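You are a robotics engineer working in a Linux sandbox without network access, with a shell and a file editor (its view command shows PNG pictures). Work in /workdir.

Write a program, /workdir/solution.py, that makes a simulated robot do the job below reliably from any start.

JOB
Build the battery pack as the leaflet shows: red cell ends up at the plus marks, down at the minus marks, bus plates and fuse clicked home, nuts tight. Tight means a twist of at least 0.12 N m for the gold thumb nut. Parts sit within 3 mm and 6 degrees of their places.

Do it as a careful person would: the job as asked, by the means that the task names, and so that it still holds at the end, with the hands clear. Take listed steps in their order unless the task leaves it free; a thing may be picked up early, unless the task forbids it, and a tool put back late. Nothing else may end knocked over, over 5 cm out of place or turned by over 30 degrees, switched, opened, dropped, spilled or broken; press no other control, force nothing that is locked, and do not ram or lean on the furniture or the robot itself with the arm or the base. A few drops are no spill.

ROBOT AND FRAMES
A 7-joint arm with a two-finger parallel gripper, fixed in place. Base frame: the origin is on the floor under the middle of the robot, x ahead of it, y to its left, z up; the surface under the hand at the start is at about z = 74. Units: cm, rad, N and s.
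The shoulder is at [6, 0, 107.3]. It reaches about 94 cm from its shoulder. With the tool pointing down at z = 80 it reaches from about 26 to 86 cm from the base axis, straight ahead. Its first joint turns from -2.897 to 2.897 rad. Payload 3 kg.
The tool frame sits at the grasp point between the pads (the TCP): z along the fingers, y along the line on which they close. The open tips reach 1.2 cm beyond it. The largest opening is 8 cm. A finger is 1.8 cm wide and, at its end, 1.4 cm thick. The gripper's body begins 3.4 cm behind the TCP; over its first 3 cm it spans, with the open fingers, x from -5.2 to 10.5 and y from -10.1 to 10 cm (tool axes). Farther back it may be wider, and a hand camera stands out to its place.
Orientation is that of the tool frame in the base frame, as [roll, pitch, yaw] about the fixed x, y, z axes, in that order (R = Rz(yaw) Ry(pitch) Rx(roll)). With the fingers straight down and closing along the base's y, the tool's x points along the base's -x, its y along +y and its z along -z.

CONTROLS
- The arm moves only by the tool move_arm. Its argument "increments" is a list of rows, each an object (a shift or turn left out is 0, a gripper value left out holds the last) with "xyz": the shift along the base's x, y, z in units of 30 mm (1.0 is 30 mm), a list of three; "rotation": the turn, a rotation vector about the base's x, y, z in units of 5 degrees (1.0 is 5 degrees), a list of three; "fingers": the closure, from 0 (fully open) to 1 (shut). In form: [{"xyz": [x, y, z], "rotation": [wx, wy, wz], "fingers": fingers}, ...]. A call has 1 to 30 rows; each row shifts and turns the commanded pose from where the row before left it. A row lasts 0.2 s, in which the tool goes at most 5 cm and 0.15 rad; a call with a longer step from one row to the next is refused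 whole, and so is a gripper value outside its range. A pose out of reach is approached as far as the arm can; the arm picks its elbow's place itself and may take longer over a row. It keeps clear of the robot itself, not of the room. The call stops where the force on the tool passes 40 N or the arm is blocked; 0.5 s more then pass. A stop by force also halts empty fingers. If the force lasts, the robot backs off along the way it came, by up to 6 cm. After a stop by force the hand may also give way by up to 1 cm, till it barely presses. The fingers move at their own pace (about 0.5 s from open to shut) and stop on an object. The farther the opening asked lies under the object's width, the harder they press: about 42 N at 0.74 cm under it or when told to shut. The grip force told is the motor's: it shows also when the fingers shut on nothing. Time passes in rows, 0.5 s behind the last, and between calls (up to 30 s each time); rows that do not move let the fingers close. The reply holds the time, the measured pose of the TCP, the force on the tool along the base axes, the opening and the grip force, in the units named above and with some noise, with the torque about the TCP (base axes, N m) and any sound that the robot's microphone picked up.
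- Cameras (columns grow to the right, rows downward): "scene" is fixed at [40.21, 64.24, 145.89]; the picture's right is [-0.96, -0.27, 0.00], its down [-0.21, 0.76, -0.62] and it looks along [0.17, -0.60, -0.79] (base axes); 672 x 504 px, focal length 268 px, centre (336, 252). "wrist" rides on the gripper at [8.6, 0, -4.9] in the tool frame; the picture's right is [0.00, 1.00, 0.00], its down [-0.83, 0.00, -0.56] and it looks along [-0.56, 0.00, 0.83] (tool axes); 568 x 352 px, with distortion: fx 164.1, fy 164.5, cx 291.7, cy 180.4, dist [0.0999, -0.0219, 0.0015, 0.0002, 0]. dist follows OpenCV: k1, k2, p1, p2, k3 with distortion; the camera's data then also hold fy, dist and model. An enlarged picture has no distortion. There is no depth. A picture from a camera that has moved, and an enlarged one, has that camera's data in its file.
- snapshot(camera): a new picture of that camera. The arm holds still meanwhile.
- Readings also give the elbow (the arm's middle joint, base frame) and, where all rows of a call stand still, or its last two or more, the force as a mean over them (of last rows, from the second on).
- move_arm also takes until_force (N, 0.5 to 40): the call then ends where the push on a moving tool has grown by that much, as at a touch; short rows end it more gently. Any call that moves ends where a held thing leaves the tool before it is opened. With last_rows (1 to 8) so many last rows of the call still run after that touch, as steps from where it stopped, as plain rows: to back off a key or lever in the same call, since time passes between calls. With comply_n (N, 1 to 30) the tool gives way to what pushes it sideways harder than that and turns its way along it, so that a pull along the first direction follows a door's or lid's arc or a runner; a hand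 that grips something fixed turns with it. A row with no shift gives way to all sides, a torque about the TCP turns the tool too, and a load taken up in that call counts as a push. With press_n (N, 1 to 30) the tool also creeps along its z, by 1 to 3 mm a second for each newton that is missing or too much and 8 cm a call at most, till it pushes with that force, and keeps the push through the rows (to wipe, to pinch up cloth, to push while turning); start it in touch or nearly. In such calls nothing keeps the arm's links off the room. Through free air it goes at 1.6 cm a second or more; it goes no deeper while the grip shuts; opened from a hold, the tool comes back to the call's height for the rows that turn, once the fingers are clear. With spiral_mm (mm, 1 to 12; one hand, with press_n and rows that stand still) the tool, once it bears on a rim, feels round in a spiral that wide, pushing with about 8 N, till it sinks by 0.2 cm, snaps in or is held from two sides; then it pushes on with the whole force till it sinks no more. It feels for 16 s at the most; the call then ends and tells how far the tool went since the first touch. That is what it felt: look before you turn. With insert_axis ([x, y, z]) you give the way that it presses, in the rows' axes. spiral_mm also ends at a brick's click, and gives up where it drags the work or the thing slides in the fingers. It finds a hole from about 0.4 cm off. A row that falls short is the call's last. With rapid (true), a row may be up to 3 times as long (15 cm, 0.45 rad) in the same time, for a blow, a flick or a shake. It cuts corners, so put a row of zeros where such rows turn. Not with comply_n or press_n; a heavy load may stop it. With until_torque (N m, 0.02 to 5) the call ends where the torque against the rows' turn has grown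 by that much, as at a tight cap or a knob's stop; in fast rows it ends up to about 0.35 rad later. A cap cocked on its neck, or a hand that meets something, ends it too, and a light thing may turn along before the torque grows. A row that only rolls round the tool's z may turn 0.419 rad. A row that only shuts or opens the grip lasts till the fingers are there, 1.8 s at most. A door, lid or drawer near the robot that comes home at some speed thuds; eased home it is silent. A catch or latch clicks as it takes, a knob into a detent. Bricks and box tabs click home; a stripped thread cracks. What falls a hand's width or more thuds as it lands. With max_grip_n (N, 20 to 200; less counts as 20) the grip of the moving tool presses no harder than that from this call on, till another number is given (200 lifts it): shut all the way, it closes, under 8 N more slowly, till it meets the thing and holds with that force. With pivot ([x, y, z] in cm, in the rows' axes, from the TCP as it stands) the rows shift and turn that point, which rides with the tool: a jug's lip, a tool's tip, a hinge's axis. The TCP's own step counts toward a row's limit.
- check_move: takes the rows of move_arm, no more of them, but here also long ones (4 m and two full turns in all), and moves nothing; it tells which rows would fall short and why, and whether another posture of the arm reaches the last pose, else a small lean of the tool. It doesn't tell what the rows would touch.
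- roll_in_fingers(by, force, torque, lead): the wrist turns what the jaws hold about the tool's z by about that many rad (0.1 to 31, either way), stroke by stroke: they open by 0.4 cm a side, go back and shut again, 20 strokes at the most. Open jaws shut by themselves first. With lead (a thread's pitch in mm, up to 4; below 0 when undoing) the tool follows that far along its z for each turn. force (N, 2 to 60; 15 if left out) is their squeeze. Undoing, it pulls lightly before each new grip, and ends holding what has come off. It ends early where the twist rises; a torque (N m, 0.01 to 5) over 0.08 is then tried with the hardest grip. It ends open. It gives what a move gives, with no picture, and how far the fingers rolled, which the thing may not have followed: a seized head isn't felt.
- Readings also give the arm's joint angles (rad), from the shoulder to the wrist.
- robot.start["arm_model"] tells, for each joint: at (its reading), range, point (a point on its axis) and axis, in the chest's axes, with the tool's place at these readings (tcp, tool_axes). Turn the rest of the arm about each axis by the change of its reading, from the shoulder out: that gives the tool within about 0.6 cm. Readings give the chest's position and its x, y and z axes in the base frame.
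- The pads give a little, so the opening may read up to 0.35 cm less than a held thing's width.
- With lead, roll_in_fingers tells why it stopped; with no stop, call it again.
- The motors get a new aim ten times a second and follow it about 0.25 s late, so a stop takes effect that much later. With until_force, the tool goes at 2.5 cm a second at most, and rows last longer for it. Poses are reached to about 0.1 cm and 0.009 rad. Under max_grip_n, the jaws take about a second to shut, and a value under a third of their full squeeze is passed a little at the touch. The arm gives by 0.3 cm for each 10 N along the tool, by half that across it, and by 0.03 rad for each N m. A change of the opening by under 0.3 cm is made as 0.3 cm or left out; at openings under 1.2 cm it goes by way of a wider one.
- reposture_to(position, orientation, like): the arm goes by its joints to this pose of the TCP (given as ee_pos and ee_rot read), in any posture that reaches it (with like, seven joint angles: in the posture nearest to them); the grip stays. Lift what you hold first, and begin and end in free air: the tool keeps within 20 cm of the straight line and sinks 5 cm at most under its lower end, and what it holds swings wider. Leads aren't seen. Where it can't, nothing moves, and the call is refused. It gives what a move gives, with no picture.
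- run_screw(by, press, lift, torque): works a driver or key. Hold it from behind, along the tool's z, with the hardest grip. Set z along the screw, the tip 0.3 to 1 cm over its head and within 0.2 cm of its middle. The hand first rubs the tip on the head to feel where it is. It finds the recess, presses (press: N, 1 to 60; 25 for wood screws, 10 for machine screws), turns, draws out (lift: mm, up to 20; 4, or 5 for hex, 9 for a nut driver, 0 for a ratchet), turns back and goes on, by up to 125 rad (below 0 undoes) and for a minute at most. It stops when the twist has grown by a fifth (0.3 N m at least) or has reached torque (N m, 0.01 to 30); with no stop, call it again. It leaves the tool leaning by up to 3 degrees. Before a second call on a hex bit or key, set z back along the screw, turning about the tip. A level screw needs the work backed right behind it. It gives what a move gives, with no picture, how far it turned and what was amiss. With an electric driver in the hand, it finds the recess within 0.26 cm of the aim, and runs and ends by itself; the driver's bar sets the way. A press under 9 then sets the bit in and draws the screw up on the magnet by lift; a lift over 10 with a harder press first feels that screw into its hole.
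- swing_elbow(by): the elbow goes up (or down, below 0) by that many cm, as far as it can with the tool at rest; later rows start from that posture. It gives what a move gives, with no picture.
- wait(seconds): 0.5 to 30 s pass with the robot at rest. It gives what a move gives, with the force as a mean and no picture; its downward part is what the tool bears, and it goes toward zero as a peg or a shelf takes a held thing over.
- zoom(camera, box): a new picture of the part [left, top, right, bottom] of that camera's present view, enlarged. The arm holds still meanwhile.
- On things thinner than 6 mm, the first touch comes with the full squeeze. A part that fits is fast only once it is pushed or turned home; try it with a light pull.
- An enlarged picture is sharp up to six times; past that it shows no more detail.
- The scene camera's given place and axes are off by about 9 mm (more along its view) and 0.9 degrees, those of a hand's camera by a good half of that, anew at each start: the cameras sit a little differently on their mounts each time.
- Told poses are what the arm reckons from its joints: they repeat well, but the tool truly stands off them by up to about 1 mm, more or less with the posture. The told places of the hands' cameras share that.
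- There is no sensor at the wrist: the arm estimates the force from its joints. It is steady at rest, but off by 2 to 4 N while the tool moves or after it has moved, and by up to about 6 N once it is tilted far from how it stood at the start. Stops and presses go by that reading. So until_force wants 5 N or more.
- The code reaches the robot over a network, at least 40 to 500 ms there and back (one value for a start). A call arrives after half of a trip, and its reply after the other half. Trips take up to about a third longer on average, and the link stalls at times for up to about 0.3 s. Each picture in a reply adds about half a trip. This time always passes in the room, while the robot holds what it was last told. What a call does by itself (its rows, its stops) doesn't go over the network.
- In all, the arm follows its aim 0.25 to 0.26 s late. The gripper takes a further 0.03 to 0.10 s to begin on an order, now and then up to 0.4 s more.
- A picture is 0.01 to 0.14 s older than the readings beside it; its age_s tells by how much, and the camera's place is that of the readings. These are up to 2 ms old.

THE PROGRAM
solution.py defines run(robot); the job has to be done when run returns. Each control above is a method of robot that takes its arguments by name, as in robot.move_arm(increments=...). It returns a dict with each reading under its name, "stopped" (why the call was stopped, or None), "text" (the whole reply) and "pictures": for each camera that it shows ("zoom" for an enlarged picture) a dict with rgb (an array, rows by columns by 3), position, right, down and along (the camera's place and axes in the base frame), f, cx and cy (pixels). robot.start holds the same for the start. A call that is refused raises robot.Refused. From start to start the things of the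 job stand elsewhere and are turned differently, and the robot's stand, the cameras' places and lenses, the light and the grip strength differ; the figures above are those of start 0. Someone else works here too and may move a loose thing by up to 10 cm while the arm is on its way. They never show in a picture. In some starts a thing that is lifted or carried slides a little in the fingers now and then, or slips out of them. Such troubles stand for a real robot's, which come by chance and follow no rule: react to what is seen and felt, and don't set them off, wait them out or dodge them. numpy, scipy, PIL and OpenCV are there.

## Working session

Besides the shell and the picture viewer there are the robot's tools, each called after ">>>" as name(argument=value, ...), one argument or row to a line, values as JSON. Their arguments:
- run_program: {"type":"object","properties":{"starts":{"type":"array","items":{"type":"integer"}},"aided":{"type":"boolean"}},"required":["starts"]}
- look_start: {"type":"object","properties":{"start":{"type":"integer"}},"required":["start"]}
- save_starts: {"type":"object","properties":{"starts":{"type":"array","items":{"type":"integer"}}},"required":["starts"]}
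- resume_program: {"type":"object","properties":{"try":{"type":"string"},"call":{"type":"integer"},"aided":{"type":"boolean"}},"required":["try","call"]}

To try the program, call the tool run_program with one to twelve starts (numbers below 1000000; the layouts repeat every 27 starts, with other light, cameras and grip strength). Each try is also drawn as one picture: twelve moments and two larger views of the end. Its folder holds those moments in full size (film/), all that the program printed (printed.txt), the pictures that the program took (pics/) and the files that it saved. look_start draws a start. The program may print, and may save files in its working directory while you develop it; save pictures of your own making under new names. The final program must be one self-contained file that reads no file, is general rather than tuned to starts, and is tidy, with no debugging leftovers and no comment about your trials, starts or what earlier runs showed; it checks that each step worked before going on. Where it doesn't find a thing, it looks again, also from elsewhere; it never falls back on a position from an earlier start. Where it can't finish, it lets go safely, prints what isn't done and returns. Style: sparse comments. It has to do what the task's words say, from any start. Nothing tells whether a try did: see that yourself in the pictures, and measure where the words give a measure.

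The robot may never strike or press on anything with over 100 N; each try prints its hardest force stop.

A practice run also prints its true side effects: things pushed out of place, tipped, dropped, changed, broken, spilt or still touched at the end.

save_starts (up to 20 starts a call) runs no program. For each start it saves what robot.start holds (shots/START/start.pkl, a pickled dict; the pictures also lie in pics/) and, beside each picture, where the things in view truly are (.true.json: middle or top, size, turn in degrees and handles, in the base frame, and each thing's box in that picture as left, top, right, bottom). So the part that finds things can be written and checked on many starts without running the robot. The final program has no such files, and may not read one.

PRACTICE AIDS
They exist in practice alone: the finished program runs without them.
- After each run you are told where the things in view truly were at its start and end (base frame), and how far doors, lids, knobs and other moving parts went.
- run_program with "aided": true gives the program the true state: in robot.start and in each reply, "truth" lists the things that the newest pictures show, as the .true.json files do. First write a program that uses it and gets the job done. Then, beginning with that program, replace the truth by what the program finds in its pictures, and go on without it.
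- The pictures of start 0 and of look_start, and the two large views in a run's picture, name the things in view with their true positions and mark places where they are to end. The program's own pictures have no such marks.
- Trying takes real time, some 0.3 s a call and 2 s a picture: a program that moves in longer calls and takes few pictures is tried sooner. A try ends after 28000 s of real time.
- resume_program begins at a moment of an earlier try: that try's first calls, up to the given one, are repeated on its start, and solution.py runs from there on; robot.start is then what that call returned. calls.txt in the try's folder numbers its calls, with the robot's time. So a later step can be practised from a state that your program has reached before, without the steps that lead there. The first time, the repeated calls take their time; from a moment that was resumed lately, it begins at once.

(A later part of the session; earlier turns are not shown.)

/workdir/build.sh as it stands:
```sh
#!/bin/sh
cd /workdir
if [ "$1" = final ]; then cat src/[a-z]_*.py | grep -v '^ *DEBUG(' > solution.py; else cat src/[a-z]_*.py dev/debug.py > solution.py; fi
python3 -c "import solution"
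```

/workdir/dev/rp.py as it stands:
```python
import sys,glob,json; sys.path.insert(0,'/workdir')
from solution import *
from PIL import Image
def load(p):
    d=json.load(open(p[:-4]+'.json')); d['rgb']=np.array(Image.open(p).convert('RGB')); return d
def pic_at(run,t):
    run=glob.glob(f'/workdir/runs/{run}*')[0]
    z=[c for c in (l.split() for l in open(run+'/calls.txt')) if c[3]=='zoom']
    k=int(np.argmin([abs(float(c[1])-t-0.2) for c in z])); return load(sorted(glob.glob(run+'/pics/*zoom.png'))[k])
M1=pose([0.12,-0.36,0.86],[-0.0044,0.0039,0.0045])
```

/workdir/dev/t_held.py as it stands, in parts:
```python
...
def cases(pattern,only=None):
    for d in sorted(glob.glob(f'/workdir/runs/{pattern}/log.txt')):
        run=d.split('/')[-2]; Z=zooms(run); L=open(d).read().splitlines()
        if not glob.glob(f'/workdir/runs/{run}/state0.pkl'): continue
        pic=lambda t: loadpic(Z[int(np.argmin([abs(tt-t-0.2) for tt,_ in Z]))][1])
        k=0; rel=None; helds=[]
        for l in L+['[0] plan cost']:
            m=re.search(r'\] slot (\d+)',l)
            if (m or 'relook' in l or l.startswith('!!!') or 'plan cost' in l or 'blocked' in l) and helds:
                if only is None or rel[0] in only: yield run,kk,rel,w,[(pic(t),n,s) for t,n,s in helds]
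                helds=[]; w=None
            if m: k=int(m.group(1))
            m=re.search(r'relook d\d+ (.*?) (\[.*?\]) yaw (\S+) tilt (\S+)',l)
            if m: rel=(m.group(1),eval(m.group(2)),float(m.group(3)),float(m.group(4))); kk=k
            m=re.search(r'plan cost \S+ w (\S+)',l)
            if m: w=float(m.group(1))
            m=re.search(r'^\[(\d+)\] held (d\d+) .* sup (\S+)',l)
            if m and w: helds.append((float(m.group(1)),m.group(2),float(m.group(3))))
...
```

```bash
cd /workdir; cat src/d_plan.py src/e_arm.py
```

```text
# ---------------------------------------------------------------- the hand and its room

DOWN = spin(y=PI)
TIP = 1.22
SHOULDER = np.array([6.0, 0.0, 107.3])
CAMERA = np.array([[0, -0.8275, -0.5615, 8.6], [1, 0, 0, 0], [0, -0.5615, 0.8275, -4.9], [0, 0, 0, 1]])


def side_profile(xz, hy):
    return Solid([(x, s * hy, z) for x, z in xz for s in (-1, 1)])


def skin(solid, step):
    """Points all over a solid's surface."""
    points = []
    for a, b, c in solid.corners[ConvexHull(solid.corners).simplices]:
        n = int(2 * max(norm(b - a), norm(c - a), norm(c - b)) / step) + 2
        i, j = np.triu_indices(n)
        points.append(a + np.outer(i, b - a) / (n - 1) + np.outer(n - 1 - j, c - a) / (n - 1))
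    points = np.vstack([solid.corners, *points])
    return points[np.unique((points / step).round(), axis=0, return_index=True)[1]]


FINGER = [Solid(np.vstack([level(rect(0, 0.7, 0.89, 0.7), TIP), level(rect(0, 0.77, 0.92, 0.77), -0.8)])),
          Solid(np.vstack([level(rect(0, 1.05, 0.92, 0.5), -0.8), level(rect(0, 2.1, 1.1, 0.7), -3.4)]))]
FINGER_SKIN = np.vstack([skin(FINGER[0], 0.25), skin(FINGER[1], 0.4)])
BODY_SKIN = np.vstack([
    skin(prism(rect(0, 0, 2.3, 10.2), -10.5, -3.4), 0.8),
    skin(prism(rect(-3.7, 0, 1.5, 1.9), -10.5, -4.6), 0.6),
    skin(side_profile([(7, -5.2), (9.3, -4.5), (10.9, -6.2), (9.5, -9), (7, -8)], 1.8), 0.6),
    skin(side_profile([(7.5, -7), (9.5, -9), (4, -13.5), (2, -10.5)], 1.0), 0.8),
    skin(prism(ring(0, 0, 7), -32, -10.5), 2.0)])
FOREARM_SKIN = np.vstack([
    skin(Solid([(x, y, z) for x, z in ring(0, 0, 5.8) for y in (-6, 13)]), 1.5),
    skin(Solid(np.vstack([level(rect(0, 9, 5, 4), 0), level(ring(0, 0, 7), -24), level(ring(0, 0, 7), -38)])), 2.0)])


def fingers(T, opening):
    solids = [Solid((s.corners + (0, opening / 2, 0)) * (1, side, 1)) for s in FINGER for side in (-1, 1)]
    return Thing(Shape("fingers", solids, [], []), T)


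def tool(xyz, yaw, lean=0.0):
    """Fingers down, closing square to yaw; a positive lean raises the camera's side."""
    return pose(xyz, (0, 0, yaw)) @ spin(y=lean) @ DOWN


def to_polar(T):
    """Radius, azimuth, height, wrist turn and tilt vector: a pose in terms that blend well."""
    x, y, z = T[:3, 3] - SHOULDER * (1, 1, 0)
    azimuth = np.arctan2(y, x)
    T = spin(z=-azimuth) @ T
    lean = unit(np.cross(-UP, T[:3, 2])) * np.arccos(np.clip(-T[2, 2], -1, 1))
    turn = heading((pose(turn=-lean) @ T @ DOWN)[:2, 0])
    return np.array([np.hypot(x, y), azimuth, z, (turn + 0.75 * PI) % (2 * PI) - 0.75 * PI, *lean[:2]])


def from_polar(p):
    radius, azimuth, z, turn, *lean = p
    return shift(*SHOULDER[:2]) @ spin(z=azimuth) @ pose((radius, 0, z), (*lean, 0)) @ spin(z=turn) @ DOWN


def posture(T):
    """With the elbow up: the wrist's frame, its distance from the shoulder, its bend and its turn."""
    z = T[:3, 2]
    flange = T[:3, 3] - 20.7 * z - SHOULDER
    plain = offset = unit(np.cross(z, (-flange[1], flange[0], 0)))
    for _ in range(3):
        centre = flange - 8.8 * offset
        stretch = norm(centre)
        slope = np.arcsin(centre[2] / stretch) - np.arccos(min((stretch + 476 / stretch) / 78.6, 1)) - 0.21
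        forearm = np.r_[unit(centre[:2]) * np.cos(slope), np.sin(slope)]
        offset = unit(forearm - (forearm @ z) * z) * np.sign(forearm @ plain)
    hinge = np.cross(offset, z)
    W = np.vstack([np.c_[np.cross(hinge, forearm), hinge, forearm, SHOULDER + centre], (0, 0, 0, 1)])
    turn = (np.arctan2(-hinge @ T[:3, 0], -offset @ T[:3, 0]) + 0.75 * PI) % (2 * PI) - 0.75 * PI
    return W, stretch, np.arctan2(forearm @ plain, forearm @ z), turn


def strain(T):
    """The cost of a pose for the arm; infinite where it is out of reach."""
    _, stretch, bend, turn = posture(T)
    lean = np.arccos(np.clip(-T[2, 2], -1, 1))
    radius = norm((T[:3, 3] - SHOULDER)[:2])
    if not (24 < stretch < 71.6 and -1.9 < turn < 3.6 and bend > -0.7 and lean < 1.4 and radius > 28):
        return np.inf
    reach = 0.35 * max(stretch - 67, 0) + 10 * max(stretch - 70.5, 0)
    return reach + 0.12 * abs(turn - 0.5) + 1.5 * lean + 4 * max(0.35 - bend, 0)


def finger_skin(opening):
    return np.vstack([(FINGER_SKIN + (0, opening / 2, 0)) * (1, side, 1) for side in (-1, 1)])


def arm_skin(T):
    return np.vstack([place(T, BODY_SKIN), place(posture(T)[0], FOREARM_SKIN)])


class Room:
    """A height map of what stands on the bench."""
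    CELL_SIZE, HALF = 0.125, 480
    MARGINS, COSTS = (0.12, 0.3, 0.6, 1.2), (2.5, 1.0, 0.3, 0.0)

    def __init__(self, centre, things):
        self.bench = centre[2]
        self.origin = centre[:2] - self.HALF * self.CELL_SIZE
        height = np.zeros((2 * self.HALF,) * 2, np.float32)
        for thing in things:
            for solid in thing.shape.solids:
                corners = place(thing.T, solid.corners)
                lo, hi = self.index(corners[:, :2].min(0)), self.index(corners[:, :2].max(0)) + 1
                planes = solid.planes @ inv(thing.T)
                x, y = (self.origin[k] + np.arange(lo[k], hi[k]) * self.CELL_SIZE for k in (0, 1))
                top = np.full((len(x), len(y)), corners[:, 2].max())
                for a, b, c, d in planes[planes[:, 2] > 0.1]:
                    top = np.minimum(top, -(a * x[:, None] + b * y + d) / c)
                mask = np.zeros(top.shape, np.uint8)
                cv2.fillConvexPoly(mask, cv2.convexHull((self.index(corners[:, :2]) - lo)[:, ::-1].astype(np.int32)), 1)
                patch = height[lo[0]:hi[0], lo[1]:hi[1]]
                np.maximum(patch, top * mask, out=patch, casting="unsafe")
        self.maps = []
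        for margin in self.MARGINS:
            size = 2 * round(margin / self.CELL_SIZE) + 1
            self.maps.append(cv2.dilate(height, cv2.getStructuringElement(cv2.MORPH_ELLIPSE, (size, size))))

    def index(self, xy):
        return np.clip(((xy - self.origin) / self.CELL_SIZE).round().astype(int), 0, 2 * self.HALF - 1)

    def grade(self, points):
        """How many of the margins the points keep."""
        i, j = self.index(points[:, :2]).T
        for k, (margin, height) in enumerate(zip(self.MARGINS, self.maps)):
            if (points[:, 2] < height[i, j] + min(margin, 0.6) * 0.6).any():
                return k
        return len(self.MARGINS)

    def cost(self, T, width, opening):
        """The cost of the hand at a pose, its fingers going from one opening to another."""
        total = strain(T)
        if total == np.inf:
            return total
        tips = place(T, np.vstack([finger_skin(w) for w in {width, opening}]))
        grade = self.grade(tips)
        if grade == 0 or tips[:, 2].min() < self.bench:
            return np.inf
        body = arm_skin(T)
        body_grade = self.grade(body)
        if body_grade < 2 or body[:, 2].min() < self.bench + 0.45:
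            return np.inf
        return total + self.COSTS[grade - 1] * 0.6 + self.COSTS[body_grade - 1] * 1.5

    def route(self, start, goal, opening, load):
        """Poses up, across and down that keep the hand and its load clear; None without a way."""
        a, b = to_polar(start), to_polar(goal)
        points = np.vstack([load, finger_skin(opening)])
        turn = norm((b - a)[3:]) + abs((b - a)[1])
        count = int(apart(start, goal) + 10 * turn) + 2
        lowest = self.bench + (8.6 if apart(start, goal) > 3 or turn > 0.25 else 0)
        for z in max(a[2], b[2]) + np.array([0, 1, 2, 3, 4.5, 6, 8, 10, 12, 15, 18, 22, 28]):
            across = [from_polar(np.r_[p[:2], z, p[3:]]) for p in np.linspace(a, b, count)]
            swept = (np.vstack([place(T, points), arm_skin(T)]) for T in across)
            if all(P[:, 2].min() > lowest and self.grade(P) == len(self.MARGINS) for P in swept):
                return [start, *across, goal]
        return None


# A firm grasp is fit for inserting a part, an awkward one at need, a rough one only for moving it aside.
FIRM, AWKWARD, ROUGH = range(3)
ROUGH_COST = 9


@dataclass(eq=False)
class Grasp:
    T: np.ndarray
    width: float
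    span: float             # its width where the jaws meet it askew
    opening: float
    held: np.ndarray        # the thing in the tool's frame
    cost: float
    rank: int


def holds(thing):
    """Where a thing can be pinched: centre, yaw, width, height of the tips, cost."""
    T, shape = thing.T, thing.shape
    foot, top = thing.corners[:, 2].min(), thing.corners[:, 2].max()
    along, axis = heading(T[:2, 0]), heading(T[:2, 2])
    all_round = np.arange(0, PI, PI / 12)
    if shape is CELL and standing(thing):
        depths = (2.5, 0), (1.6, 0.6)
        return [(thing.middle, yaw, 2.08, top - depth, cost) for yaw in all_round for depth, cost in depths]
    if shape is CELL:
        centres = [(place(T, (0, 0, s)), s) for s in (-2.6, -1.9, -1, 0, 1, 1.9, 2.6)]
        across = [(c, axis, 2.08, c[2] - 0.88 + up, 0.1 * abs(s) + 2 * up) for c, s in centres for up in (0, 0.4)]
        return across + [(thing.middle, axis + PI / 2, 7.0, foot + up, 4 + up) for up in (0.3, 0.7)]
    if shape is NUT and standing(thing):
        return [(thing.middle, yaw, 1.64, foot + up, up) for yaw in all_round for up in (0.15, 0.4)]
    if shape is NUT:
        across = [(place(T, (0, 0, z)), axis, 1.64, foot + 0.12, 0.5 * z) for z in (0.7, 1.3)]
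        return across + [(thing.middle, axis + PI / 2, 1.2, foot + 0.12, ROUGH_COST)]
    if shape is PLATE:
        flange = T[2, 3] + 0.9 * np.sin(tilt(T))
        return [(thing.middle, along + k * PI / 2, 1.48, flange + up, up) for k in (0, 1) for up in (0.36, 0.6)]
    if shape is FUSE and standing(thing):
        return [(thing.middle, along + PI / 2, 2.86, foot + 2.0, 0), (thing.middle, along, 0.86, foot + 2.0, 0.5)]
    if shape is FUSE:
        ways = [(1.35, axis, 2.86, 0), (1.7, axis, 2.86, 0.8), (0.4, axis + PI / 2, 3.3, 2 * ROUGH_COST)]
        return [(place(T, (0, 0, z)), yaw, width, foot + up, cost + 4 * up)
                for z, yaw, width, cost in ways for up in (0.08, 0.32)]
    up = (0.45 if shape is LID else 0.2) - 2.6 * abs(T[2, 1])
    across = [(place(T, (x, 0, 0.6)), along, 5.27, T[2, 3] + x * T[2, 0] + up, 0.4 * abs(x))
              for x in (0, -1.5, 1.5, -3, 3, -4.2, 4.2)]
    if shape is LID:
        return across + [(place(T, (0.1, 0, 2.5)), along + PI / 2, 5.8, T[2, 3] + 1.95, 1.5)]
    return across + [(thing.middle, along + PI / 2, 5.56, T[2, 3] + 1.3, 4)]


def squared(held, middle):
    """How a tilted thing will sit once the jaws have shut on it, and how far they turn it."""
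    z = held[:3, 2]
    turn = np.cross(z, unit(z * ((0, 1, 0) if abs(z[1]) > 0.7 else (1, 0, 1))))
    return moved(held, pose(place(held, middle)), np.r_[0, 0, 0, turn]), norm(turn)


def rank_of(shape, held, lean, skew, cost):
    if cost >= ROUGH_COST:
        return ROUGH
    if shape in (SPACER, LID):
        return AWKWARD if skew or abs(lean) > 0.4 or abs(inv(held)[0, 3]) > 2 else FIRM
    return AWKWARD if {NUT: abs(lean) > 0.2, PLATE: abs(lean) > 0.4, FUSE: cost > 4.5}.get(shape) else FIRM


LEANS = np.radians([0, -10, 10, -20, 20, -29, 30, 40, 47, 52])
PLAYS = (1.3, 0), (0.7, 0.5), (0.35, 1.5)       # how much wider than a part the fingers open, and the cost


def grasps(thing, room):
    """The feasible grasps of a thing, best first."""
    # The jaws square up a flat-sided thing that they meet a little askew.
    most = {CELL: 0, NUT: 0, PLATE: 0.5, FUSE: 0.5}.get(thing.shape, 0.25)
    skews = [skew for skew in (0, -0.25, 0.25, -0.5, 0.5) if abs(skew) <= most]
    found = []
    for (centre, yaw, width, tips, cost), side, lean in product(holds(thing), (0, PI), LEANS):
        z = tips + TIP * np.cos(lean) + 0.89 * abs(np.sin(lean))
        held, turn = squared(inv(tool((*centre[:2], z), yaw + side, lean)) @ thing.T, thing.shape.middle)
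        for skew in skews:
            T = tool((*centre[:2], z), yaw + side + skew, lean)
            span = width * np.cos(skew) + 1.8 * abs(np.sin(skew)) + (width > 5) * abs(skew) + turn
            costs = [(room.cost(T, width, span + play) + extra, span + play) for play, extra in PLAYS]
            total, opening = min(costs)
            if total < np.inf:
                rough = skew != 0 if thing.shape is FUSE else lean > 0.6 and standing(thing) and thing.shape is not CELL
                total += cost + 8 * (abs(skew) + turn) + ROUGH_COST * rough
                rank = rank_of(thing.shape, held, lean, skew, total)
                found.append(Grasp(T, width, span, min(opening, 8.0), held, total, rank))
                if skew == 0:
                    break
    return sorted(found, key=lambda g: g.cost)


def turned(T, fold):
    """The poses that look alike for a thing of this symmetry."""
    count = fold or 24
    return [T @ spin(z=2 * PI * k / count) for k in range(count)]


RELEASE = 0.7


def landings(grasp, goals, room):
    """For goals (pose, cost) of a held thing: cost, pose of the tool and goal, best first."""
    found, back = [], inv(grasp.held)
    for goal, cost in goals:
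        T = goal @ back
        if T[2, 2] < -0.4 and abs(T[2, 1]) < 0.14:
            found.append((cost + room.cost(T, grasp.width, grasp.width + RELEASE), T, goal))
    return sorted((f for f in found if f[0] < np.inf), key=lambda f: f[0])


def plans(choices, goals, room):
    """Pairs of grasp and landing, best first."""
    found, best = [], np.inf
    for grasp in choices:
        if grasp.cost > best + 1 or len(found) > 15:
            break
        for cost, T, goal in landings(grasp, goals, room)[:2]:
            found.append((grasp.cost + cost, grasp, T, goal))
            best = min(best, grasp.cost + cost)
    return sorted(found, key=lambda f: f[0])


# ---------------------------------------------------------------- the arm

BENCH_Z = 74.0
HIGH = BENCH_Z + 34
PLAIN = -0.3, 0, 2.4, 0, 1.05, 0        # the joints after the first, with the elbow up and the fingers down


class Setback(Exception):
    """A step went wrong; it may be tried again after a fresh look."""


class Arm:
    def __init__(self, robot):
        self.robot = robot
        self.state = robot.start
        self.clicks = 0

    @property
    def T(self):
        return pose(self.state["ee_pos"], Rotation.from_euler("xyz", self.state["ee_rot"]).as_rotvec())

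    @property
    def opening(self):
        return self.state["gripper_width"]

    def ask(self, name, **arguments):
        try:
            return getattr(self.robot, name)(**arguments)
        except self.robot.Refused as refusal:
            raise Setback(refusal) from None

    def call(self, name, **arguments):
        self.state = self.ask(name, **arguments)
        heard = [row for row in self.state["text"].splitlines() if row.startswith("heard")]
        self.clicks += any(word in row for row in heard for word in ("snap", "click"))
        stopped = self.state["stopped"] or ""
        DEBUG(name, self.state, arguments)
        if "left the tool" in stopped:
            raise Setback("the part left the fingers")
        return stopped

    @staticmethod
    def rows(poses):
        return [{"xyz": ((B - A)[:3, 3] / 3).tolist(), "rotation": (np.degrees(rotvec(B @ inv(A))) / 5).tolist()}
                for A, B in zip(poses, poses[1:])]

    @staticmethod
    def paced(poses, step, ease):
        """The way through the poses in steps of a row's length, eased in and out."""
        moves = [(B[:3, 3] - A[:3, 3], rotvec(B @ inv(A))) for A, B in zip(poses, poses[1:])]
        run = np.r_[0, np.cumsum([max(norm(d) / step, norm(r) / 0.125, 1e-6) for d, r in moves])]
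        sizes = np.ones(int(np.ceil(run[-1])))
        if ease and run[-1] > 0.5:
            sizes = np.r_[0.3, 0.6, sizes[1:], 0.6, 0.3]
        result = [poses[0]]
        for s in np.cumsum(sizes) / sizes.sum() * run[-1]:
            k = min(np.searchsorted(run, s, "right"), len(moves)) - 1
            share = (s - run[k]) / (run[k + 1] - run[k])
            T = pose(turn=share * moves[k][1]) @ poses[k]
            T[:3, 3] = poses[k][:3, 3] + share * moves[k][0]
            result.append(T)
        return result

    def follow(self, legs, step=3.5, **options):
        """Moves along each leg in turn. Returns why it stopped, if it did."""
        rows = [row for leg in legs for row in self.rows(self.paced(leg, step, not options))]
        size = int(np.ceil(len(rows) / np.ceil(len(rows) / 30)))
        for k in range(0, len(rows), size):
            stopped = self.call("move_arm", increments=rows[k:k + size], **options)
            if stopped:
                return stopped
        return ""

    def go(self, T, step=3.5):
        if self.follow([[self.T, T]], step):
            raise Setback("the arm was stopped")

    def travel(self, route, step=3.5):
        if self.follow([route[:2], route[1:-1], route[-2:]], step):
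            raise Setback("the arm was stopped")
        if norm((self.T - route[-1])[:3, 3]) > 1.5 or norm(rotvec(self.T @ inv(route[-1]))) > 0.08:
            raise Setback("the arm fell short")

    def reaches(self, route):
        poses = route[:1] + route[1:-1][::len(route) // 14 + 1] + route[-2:]
        return "would fall short" not in self.ask("check_move", increments=self.rows(poses))

    def straighten(self):
        """Brings the arm back to its plain posture, high over the bench."""
        azimuth = to_polar(self.T)[1]
        T = from_polar((45, azimuth, HIGH, 0, 0, 0))
        with suppress(Setback):
            self.follow([[self.T, shift(z=max(HIGH - self.T[2, 3], 0.1)) @ self.T]])
            self.call("reposture_to", position=T[:3, 3].tolist(), like=[azimuth, *PLAIN],
                      orientation=Rotation.from_matrix(T[:3, :3]).as_euler("xyz").tolist())

    @property
    def twisted(self):
        return abs(self.state["joint angles"][2]) > 0.7

    def settle(self, T, tolerance=0.04):
        for _ in range(6):
            now = self.T
            off, turn = (T - now)[:3, 3], rotvec(T @ inv(now))
            if norm(off[:2]) < tolerance and abs(off[2]) < 0.2 and norm(turn) < 0.15 * tolerance:
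                return
            gain = 1.0 if norm(off) > 0.3 else 0.75
            aim = pose(turn=gain * turn) @ now
            aim[:3, 3] = now[:3, 3] + gain * off
            self.go(aim, 1.5)

    def rise(self, distance, step=2.0):
        self.go(shift(z=distance) @ self.T, step)

    def lower(self, z, force=8, step=0.4):
        """Goes straight down to a height or till it touches; tells whether it touched."""
        now = self.T
        return bool(self.follow([[now, shift(z=z - now[2, 3]) @ now]], step, until_force=force))

    def descend(self, z):
        """Goes down to a height and tells whether it got there. The felt force can mislead, so it tries twice."""
        return any(not self.lower(z) or self.T[2, 3] < z + 0.35 for _ in range(2))

    def feel(self, force, reach):
        """Presses down and feels round for a hole."""
        self.call("move_arm", increments=[{}] * 3, press_n=force, spiral_mm=reach, insert_axis=[0, 0, -1])

    def grip(self, opening):
        self.call("move_arm", increments=[{"fingers": float(np.clip(1 - opening / 8, 0, 1))}])

    def picture(self, box):
        return self.ask("zoom", camera="wrist", box=[int(b) for b in box])["pictures"]["zoom"]
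```

```bash
cd /workdir; cat dev/ld.py dev/o.sh dev/rs.sh dev/t_sup.py dev/debug.py; nproc
```

```text
import sys,pickle,time
sys.path.insert(0,'/workdir')
import solution as S
from solution import *
class R: pass
def load(run,k):
    d=pickle.load(open(f'/workdir/runs/{run}/state{k}.pkl','rb'))
    r=R(); r.start=pickle.load(open('/workdir/shots/0/start.pkl','rb')); r.check_move=lambda **a:''
    job=Job(r); names={s.name:s for s in (JIG,TRAY,STAND,*STOCK)}
    up=lambda n,T,c: Thing(names[n] if c is None else Shape(n,[Solid(x) for x in c],[],[]),T)
    job.mount,job.wood,job.holder,job.spots,job.stale=d["mount"],d["wood"],Thing(HOLDER,d["holder"]),d["spots"],d["stale"]
    job.fixtures,job.loose=[up(*t) for t in d["fixtures"]],[up(*t) for t in d["loose"]]
    for s in job.slots[:d["k"]]: s.done=True
    return job
def fake(j):
    """Replaces the handling by bookkeeping."""
    j.log=[]
    j.arm.state=dict(j.arm.state); j.arm.reaches=lambda r:True
    def pick(thing,goals,limit=ROUGH):
        j.arm.state['ee_pos']=list(j.holder.T[:3,3]+(-10,0,25)); j.arm.state['ee_rot']=[PI,0,PI]
        plan=j.choose(thing,goals,j.room(thing),limit)
        if not plan: return None
        c,g,T,goal=plan; j.loose.remove(thing); j.held=thing.shape,g
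        loc=lambda T: place(inv(j.holder.T),T[:3,3])[:2].round().astype(int).tolist()
        j.last=f"{thing.shape.name}{loc(thing.T)}z{thing.T[2,2]:.0f} {g.cost:.1f}/{c:.1f} L{np.degrees(np.arcsin(g.T[2,0])):.0f}>{loc(goal)}z{goal[2,2]:.0f}"
        return goal
    def put_down(goal): j.loose.append(Thing(j.held[0],goal)); j.held=None; j.log.append(j.last)
    def insert(slot,goal): j.held=None; slot.done=True
    def recover(): raise SystemError
    j.pick,j.put_down,j.insert,j.finish,j.survey=pick,put_down,insert,lambda s:True,lambda wide=False:None
    j.recover=recover; j.stale=False
def play(j,prepare=True):
    fake(j); t0=time.time()
    try:
        if prepare: j.prepare(); j.log.append('|')
        j.assemble()
    except SystemError: pass
    left=[s.name for s in j.slots if not s.done]
    return ('FAIL '+left[0] if left else 'ok'),round(time.time()-t0),j.log
S._log=lambda *a:None
S.DEBUG=lambda *a:None
import glob
from rp import load as loadpic
def zooms(run):
    d=f'/workdir/runs/{run}'
    z=[float(c[1]) for c in (l.split() for l in open(d+'/calls.txt')) if c[3]=='zoom']
    return list(zip(z,sorted(glob.glob(d+'/pics/*zoom.png'),key=lambda f:int(f.split('/')[-1].split('_')[0]))))
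def resurvey(j,run,t,wide=False):
    Z=[f for tt,f in zooms(run) if tt<t+1][-(18 if wide else 12):]
    views=[]
    for f in Z:
        v=View(loadpic(f),j.wood,j.mount); v.explain(fingers(v.told@inv(CAMERA),8),range(KNOWN)); views.append(v)
    centre=j.holder.T[:3,3]; ahead=j.holder.T[:3,1]*np.sign(j.holder.T[:2,1]@(centre-SHOULDER)[:2])
    j.read_survey(views,pose(centre,(0,0,heading(ahead))),wide); return views
#!/bin/sh
python3 /workdir/dev/odd.py "$@" | sed -E "s/'the tool went since the first touch: (\[[^]]*\])'.*/went \1/; s/, fuse stand//; s/ yaw [-0-9.]+//; s/; the commanded pose.*//; s/, 'stopped: the twist at the wrist rose to the torque asked for'/ TIGHT/" | cut -c1-190
#!/bin/sh
# rs.sh RUN SLOT : sets up a resume, prints the call number
echo /workdir/runs/$1/state$2.pkl > /workdir/dev/resume.txt
t=$(grep -E "^\[[0-9]+\] slot $2 " /workdir/runs/$1/log.txt | sed 's/.* t //')
awk -v t=$t '$2<=t+0.05{n=$1} END{print n}' /workdir/runs/$1/calls.txt
import sys; sys.path.insert(0,'/workdir/dev')
from ld import *
import re
from t_det import truth
print=S._b.print
S.print=lambda *a:None
def first(run):
    t=float(re.search(r'^\[(\d+)\] survey',open(f'/workdir/runs/{run}/log.txt').read(),re.M).group(1))
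    j=load(run,0); j.fixtures=j.fixtures[:1]
    for s in j.slots: s.done=False
    return j,t
if __name__=='__main__':
  orig=S.fit_resting
  for d in sorted(sum((glob.glob(f'/workdir/runs/{a}*') for a in sys.argv[1:]),[])):
    run=d.split('/')[-1]; sup={}
    def fr(*a):
        r=orig(*a); sup[id(r[0])]=r; return r
    S.fit_resting=fr
    try: j,t=first(run)
    except Exception as e: print(run,e); continue
    t0=time.time(); resurvey(j,run,t); tr=truth(int(run.split('start')[1])%27)
    miss={s.name:j.missing(s) for s in (*STOCK,TRAY,STAND) if j.missing(s)}
    far=[(t.shape.name,t.middle.round(1).tolist()) for t in j.loose if min([norm(t.middle-x['centre']) for x in tr if t.shape.name.split()[-1] in x['name']]+[9])>.35]
    low=[(t.shape.name,round(sup[id(t)][1],2)) for t in j.loose+j.fixtures if id(t) in sup and sup[id(t)][1]<0.75]
    bad=sorted([(round(s,2),t.shape.name) for t,s in sup.values() if s>0.4 and all(norm(t.middle-o.middle)>3 for o in j.things())],reverse=True)[:3]
    print(run,f'{time.time()-t0:.0f}s miss',miss,'far',far,'low',low,'false',bad,flush=True)


_N = [0, 0.0, 999]; _STOP = [99]; _EACH = []
import builtins as _b
def _log(*a):
    with open("log.txt", "a") as f: _b.print(*a, file=f)
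def print(*a):
    _b.print(f"[{_N[1]:.0f}]", *a); _log("!!!", *a)
def _draw(view, things, others=()):
    im = np.ascontiguousarray(((view.image / 16) ** 2 - 4).clip(0, 255).astype(np.uint8)[:, :, ::-1])
    for t in things:
        if not t.shape.edges: continue
        E = view.edge_samples(t, list(others) + [o for o in things if o is not t and o.shape.edges])
        _, _, off, found = view.match(t.T, E, 3)
        for p, ok in zip(view.project(place(t.T, E[:, :3])), found & (abs(off) < 1.6)):
            cv2.circle(im, tuple(np.int32(p * 16)), 14, (255, 255, 0) if ok else (255, 0, 255), -1, cv2.LINE_AA, 4)
    return im[::-1, ::-1]
def _save(tag, im):
    _N[0] += 1; name = f"d{_N[0]:03d}_{tag}.jpg"; cv2.imwrite(name, im, [cv2.IMWRITE_JPEG_QUALITY, 88]); return name[:4]
def _r(x, n=2): return np.round(np.asarray(x, float), n).tolist()
def _p(T): return f"{_r(T[:3, 3])} yaw {np.degrees(heading(T[:2, 0] if abs(T[2, 2]) > .7 else T[:2, 2])):.1f} tilt {np.degrees(tilt(T)):.1f}"
def _t(T): p = to_polar(T); return f"{_r(T[:3, 3], 1)} turn {np.degrees(p[3]):.0f} lean {np.degrees(np.arcsin(T[2, 0])):.0f}"
def DEBUG(tag, *a):
    if tag in ("move_arm", "roll_in_fingers", "reposture_to"):
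        st, args = a; _N[1] = st["t"]; _N[2] = min(_N[2], st["elbow"][2])
        if tag == "reposture_to": _log("   [ reposture", st["joint angles"], "lowest elbow", _N[2])
        skip = ('t', 'ee_pos', 'ee_rot', 'force', 'mean force', 'torque', 'gripper_width', 'grasp_force', 'joint angles', 'elbow', 'chest position', 'chest axes', 'stops so far', "joints allow a turn about the tool's z of")
        extra = [l[:150] for l in st['text'].split('\n') if l.split(':')[0] not in skip]
        extra = ["touch" if "changed by as much as was asked" in e else e for e in extra]
        if extra: _log(f"   [{st['t']:.0f}] z {st['ee_pos'][2]} w {st['gripper_width']} F {st['force']}", extra)
        return
    if tag == "slot":
        import pickle
        job, slot = a; k = job.slots.index(slot)
        if k >= _STOP[0]: raise StopIteration
        if slot.done: return
        for n in _EACH: _cfg[n] = 1
        pk = lambda t: (t.shape.name, t.T, [s.corners for s in t.shape.solids] if not t.shape.edges else None)
        pickle.dump(dict(k=k, mount=job.mount, wood=job.wood, lens=job.lens, holder=job.holder.T, fixtures=[pk(t) for t in job.fixtures],
                         loose=[pk(t) for t in job.loose], spots=job.spots, stale=job.stale), open(f"state{k}.pkl", "wb"))
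        out = k, slot.name, _r(job.arm.state["joint angles"], 1), "t", job.arm.state["t"]
    elif tag == "survey":
        job, views = a; things = job.things()
        ims = [_draw(v, things) for v in views]; ims += [ims[0] * 0] * (-len(ims) % 4)
        name = _save(tag, np.vstack([np.hstack(ims[k:k + 4]) for k in range(0, len(ims), 4)]))
        out = name, "holder", _p(job.holder.T), "mount", _r(job.mount[:3, 3]), [t.shape.name for t in job.fixtures], [f"{t.shape.name}{_r(t.middle, 1)}t{np.degrees(tilt(t.T)):.0f}" for t in job.loose]
    elif tag in ("relook", "near"):
        view, fitted, support, merit, thing, others = a
        out = _save(tag, _draw(view, [fitted], others)), fitted.shape.name, _p(fitted.T), "d", _r(fitted.middle - thing.middle), f"sup {support:.2f} col {merit:.2f}"
    elif tag == "held":
        view, fitted, support, T, grasp, others = a; new = inv(T) @ fitted.T; m = fitted.shape.middle
        out = _save(tag, _draw(view, [fitted], others)), "d", _r(place(new, m) - place(grasp.held, m)), _r(np.degrees(rotvec(new @ inv(grasp.held))), 1), f"sup {support:.2f}"
    elif tag == "pack":
        view, fitted, support, old, others = a; d = inv(old.T) @ fitted.T
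        out = "d", _r(d[:3, 3]), _r(np.degrees(rotvec(d)[2])), f"sup {support:.2f}"
    elif tag == "part":
        view, found, support, off, others, agree = a
        out = _save(tag, _draw(view, [found], others)), _r(off), f"sup {support:.2f} tilt {np.degrees(tilt(found.T)):.1f}", agree
    elif tag == "plan":
        thing, (cost, grasp, T, goal) = a
        out = f"cost {grasp.cost:.1f}/{cost:.1f} w {grasp.width} open {grasp.opening:.1f}", _t(grasp.T), "->", _t(T)
    else:
        out = [_r(x) if isinstance(x, (float, np.ndarray)) else x for x in a]
    _log(f"[{_N[1]:.0f}]", tag, *out)

import os as _os
if _os.path.exists("/workdir/dev/resume.txt"):
    def run(robot):
        import pickle
        d = pickle.load(open(open("/workdir/dev/resume.txt").read().strip(), "rb"))
        robot.start.setdefault("pictures", {})["wrist"] = d["lens"]
        job = Job(robot)
        names = {s.name: s for s in (JIG, TRAY, STAND, *STOCK)}
        up = lambda n, T, c: Thing(names[n] if c is None else Shape(n, [Solid(x) for x in c], [], []), T)
        job.mount, job.wood, job.holder, job.spots, job.stale = d["mount"], d["wood"], Thing(HOLDER, d["holder"]), d["spots"], d["stale"]
        job.fixtures, job.loose = [up(*t) for t in d["fixtures"]], [up(*t) for t in d["loose"]]
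        for s in job.slots[:d["k"]]: s.done = True
        if _os.path.exists("/workdir/dev/drop.txt"): _STOP[0] = eval(open("/workdir/dev/drop.txt").read()).get("stop", 99)
        with suppress(StopIteration): job.assemble()
        print([s.name for s in job.slots[:_STOP[0]] if not s.done])

if _os.path.exists("/workdir/dev/drop.txt"):
    _cfg = eval(open("/workdir/dev/drop.txt").read())
    _rng = np.random.default_rng(_cfg.pop("seed"))
    _EACH += _cfg.get("each", [])
    _travel = Job.travel
    def _dropping(self, goal, room=None):
        if self.held and _cfg.get(self.held[0].name, 0) > 0 and apart(self.arm.T, goal) > 4:
            _cfg[self.held[0].name] -= 1
            arm = self.arm
            route = self.route(arm.T, goal, room or self.room(), self.held)
            rows = [row for leg in (route[:2], route[1:-1]) for row in arm.rows(arm.paced(leg, 3.0, True))]
            k = min(int(_rng.uniform(0.25, 1.0) * len(rows)), len(rows) - 1)
            rows[k]["fingers"] = float(max(1 - (arm.opening + 1.0) / 8, 0))
            rows = rows[:k + 3]
            for i in range(0, len(rows), 30):
                arm.state = arm.robot.move_arm(increments=rows[i:i + 30])
            arm.state = arm.robot.move_arm(increments=[{"fingers": 1.0}])
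            _log("DROP", self.held[0].name, _r(place(inv(self.holder.T), arm.T[:3, 3]), 1))
            raise Setback("the part left the fingers")
        return _travel(self, goal, room)
    Job.travel = _dropping
2
```

```bash
cd /workdir; ./build.sh; cat dev/t_plan.py; ls runs | wc -l; ls runs/*/state0.pkl | wc -l; ls runs/*/state0.pkl | sed 's/runs\///; s/\/state0.pkl//' | tr '\n' ' '
```

```text
from t_det import *
import solution as S
H={0:(56,12,0),1:(56,7,0),2:(56,2,0),3:(38.2,48.1,45),4:(38.2,55.2,45),5:(41.7,44.5,45),6:(45.3,55.2,45),7:(56,12,0),8:(71,7,0),9:(34.7,51.6,45),10:(45.3,48.1,45),11:(56,17,0),12:(34.6,51.6,45),13:(45.3,48.1,45)}
class R: pass
def world(s):
    r=R(); r.start=pickle.load(open(f'/workdir/shots/{s}/start.pkl','rb')); j=Job(r)
    x,y,a=H[s]; T=pose((x,y,74),(0,0,np.radians(a-90))); j.holder=Thing(HOLDER,T)
    j.fixtures=[Thing(JIG,T),Thing(TRAY,T@pose((-19.1,4.7,0),(0,0,PI/2))),Thing(STAND,T@shift(17.5,13.7))]
    foot=rect(10,28,21,7); j.fixtures.append(Thing(Shape('leaflet',[Solid(np.vstack([level(foot,0),level(foot+(0,15),30)]))],[],[]),T))
    for t in truth(s):
        n=t['name']; c=np.array(t['centre']); yaw=np.radians(t['yaw'])
        sh=[v for k,v in {'lithium':CELL,'spacer':SPACER,'plate':PLATE,'lid':LID,'nut':NUT,'fuse':FUSE}.items() if k in n]
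        if not sh: continue
        sh=sh[0]
        if sh is CELL:
            P=pose(c,(0,PI*(t['tilt']>150),0)) if abs(t['tilt']-90)>30 else pose(c,(0,0,np.radians(a-90)))@spin(y=PI/2)
        else: P=pose((c[0],c[1],74),(0,0,yaw))@sh.rests[0]
        j.loose.append(Thing(sh,P))
    j.spots=[(place(T,(v,u,0)),min(8,u+23)) for v in range(-30,31,3) for u in range(-18,15,3)]
    return j
if __name__=='__main__':
  for s in map(int,sys.argv[1:]):
    j=world(s); t0=time.time(); out=[]
    for th,w in list(j.awkward()):
        room=j.room(th); G=grasps(th,room); o=f'AWK {th.shape.name}{place(inv(j.holder.T),th.middle)[:2].round()} g{len(G)}'
        for rest in sorted(th.shape.rests,key=lambda r:abs(r[2,2]-w[2,2]))[:2]:
            P=plans(G,j.resting_places(th,rest),room)
            if P: o+=f' rest{rest[2,2]:.0f} {P[0][1].cost:.1f}/{P[0][0]:.1f}'; th.T=P[0][3]; break
        out.append(o)
    for slot in j.slots:
        seat=j.seat(slot); parts=sorted((t for t in j.loose if t.shape is slot.shape and (faces(t,seat) or t.shape is not CELL)),key=lambda t:apart(t.T,seat)); o=slot.name[:5]+' -'
        for th in parts:
            room=j.room(th); G=grasps(th,room); P=plans(G,j.goals(slot),room)
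            if P:
                c,g,T,goal=P[0]; o=f"{slot.name[:4]} {g.cost:.1f}/{c:.1f}"+(f" L{np.degrees(np.arcsin(g.T[2,0])):.0f}" if abs(g.T[2,0])>.05 else '')+('*' if goal[2,3]>seat[2,3]+.1 else '')+(f' w{g.width}' if g.width>5.4 else ''); j.loose.remove(th); break
            o+=f' NOPLAN g{len(G)}'
        if slot.shape is FUSE:
            if th not in j.loose: j.loose.append(th)
            P=plans(G,j.resting_places(th,FUSE.rests[0]),room)
            if P:
                o+=f' restage {P[0][1].cost:.1f}/{P[0][0]:.1f} {place(inv(j.holder.T),P[0][3][:3,3])[:2].round()}'; th.T=P[0][3]
                for c,g,T,goal in plans(grasps(th,room),j.goals(slot),room)[:1]: o+=f" then {g.cost:.1f}/{c:.1f} {S._t(g.T)} -> {S._t(T)} bend {posture(T)[2]:.2f}"+('*' if goal[2,3]>seat[2,3]+.1 else '')
        slot.done=True; out.append(o.replace('red- ',''))
    out=[o for o in out if 'fuse' in o or 'AWK' in o or '-' in o.replace('L-','')]
    print(s,round(time.time()-t0),' | '.join(out))
83
48
015_start1 015_start2 015_start3 015_start4 016_start0 016_start5 016_start8 016_start9 017_start10 017_start13 017_start29 017_start30 017_start6 017_start8 018_start11 018_start12 018_start33 018_start35 018_start40 018_start7 019_start33 019_start35 019_start36 019_start62 020_start27 020_start28 020_start31 020_start32 020_start34 020_start36 020_start37 020_start38 021_start37 022_start39 022_start54 022_start55 022_start57 022_start64 022_start65 023_start55 024_start55 025_start54 026_start57 028_start18 029_start18 031_start21 031_start24 031_start26 
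```

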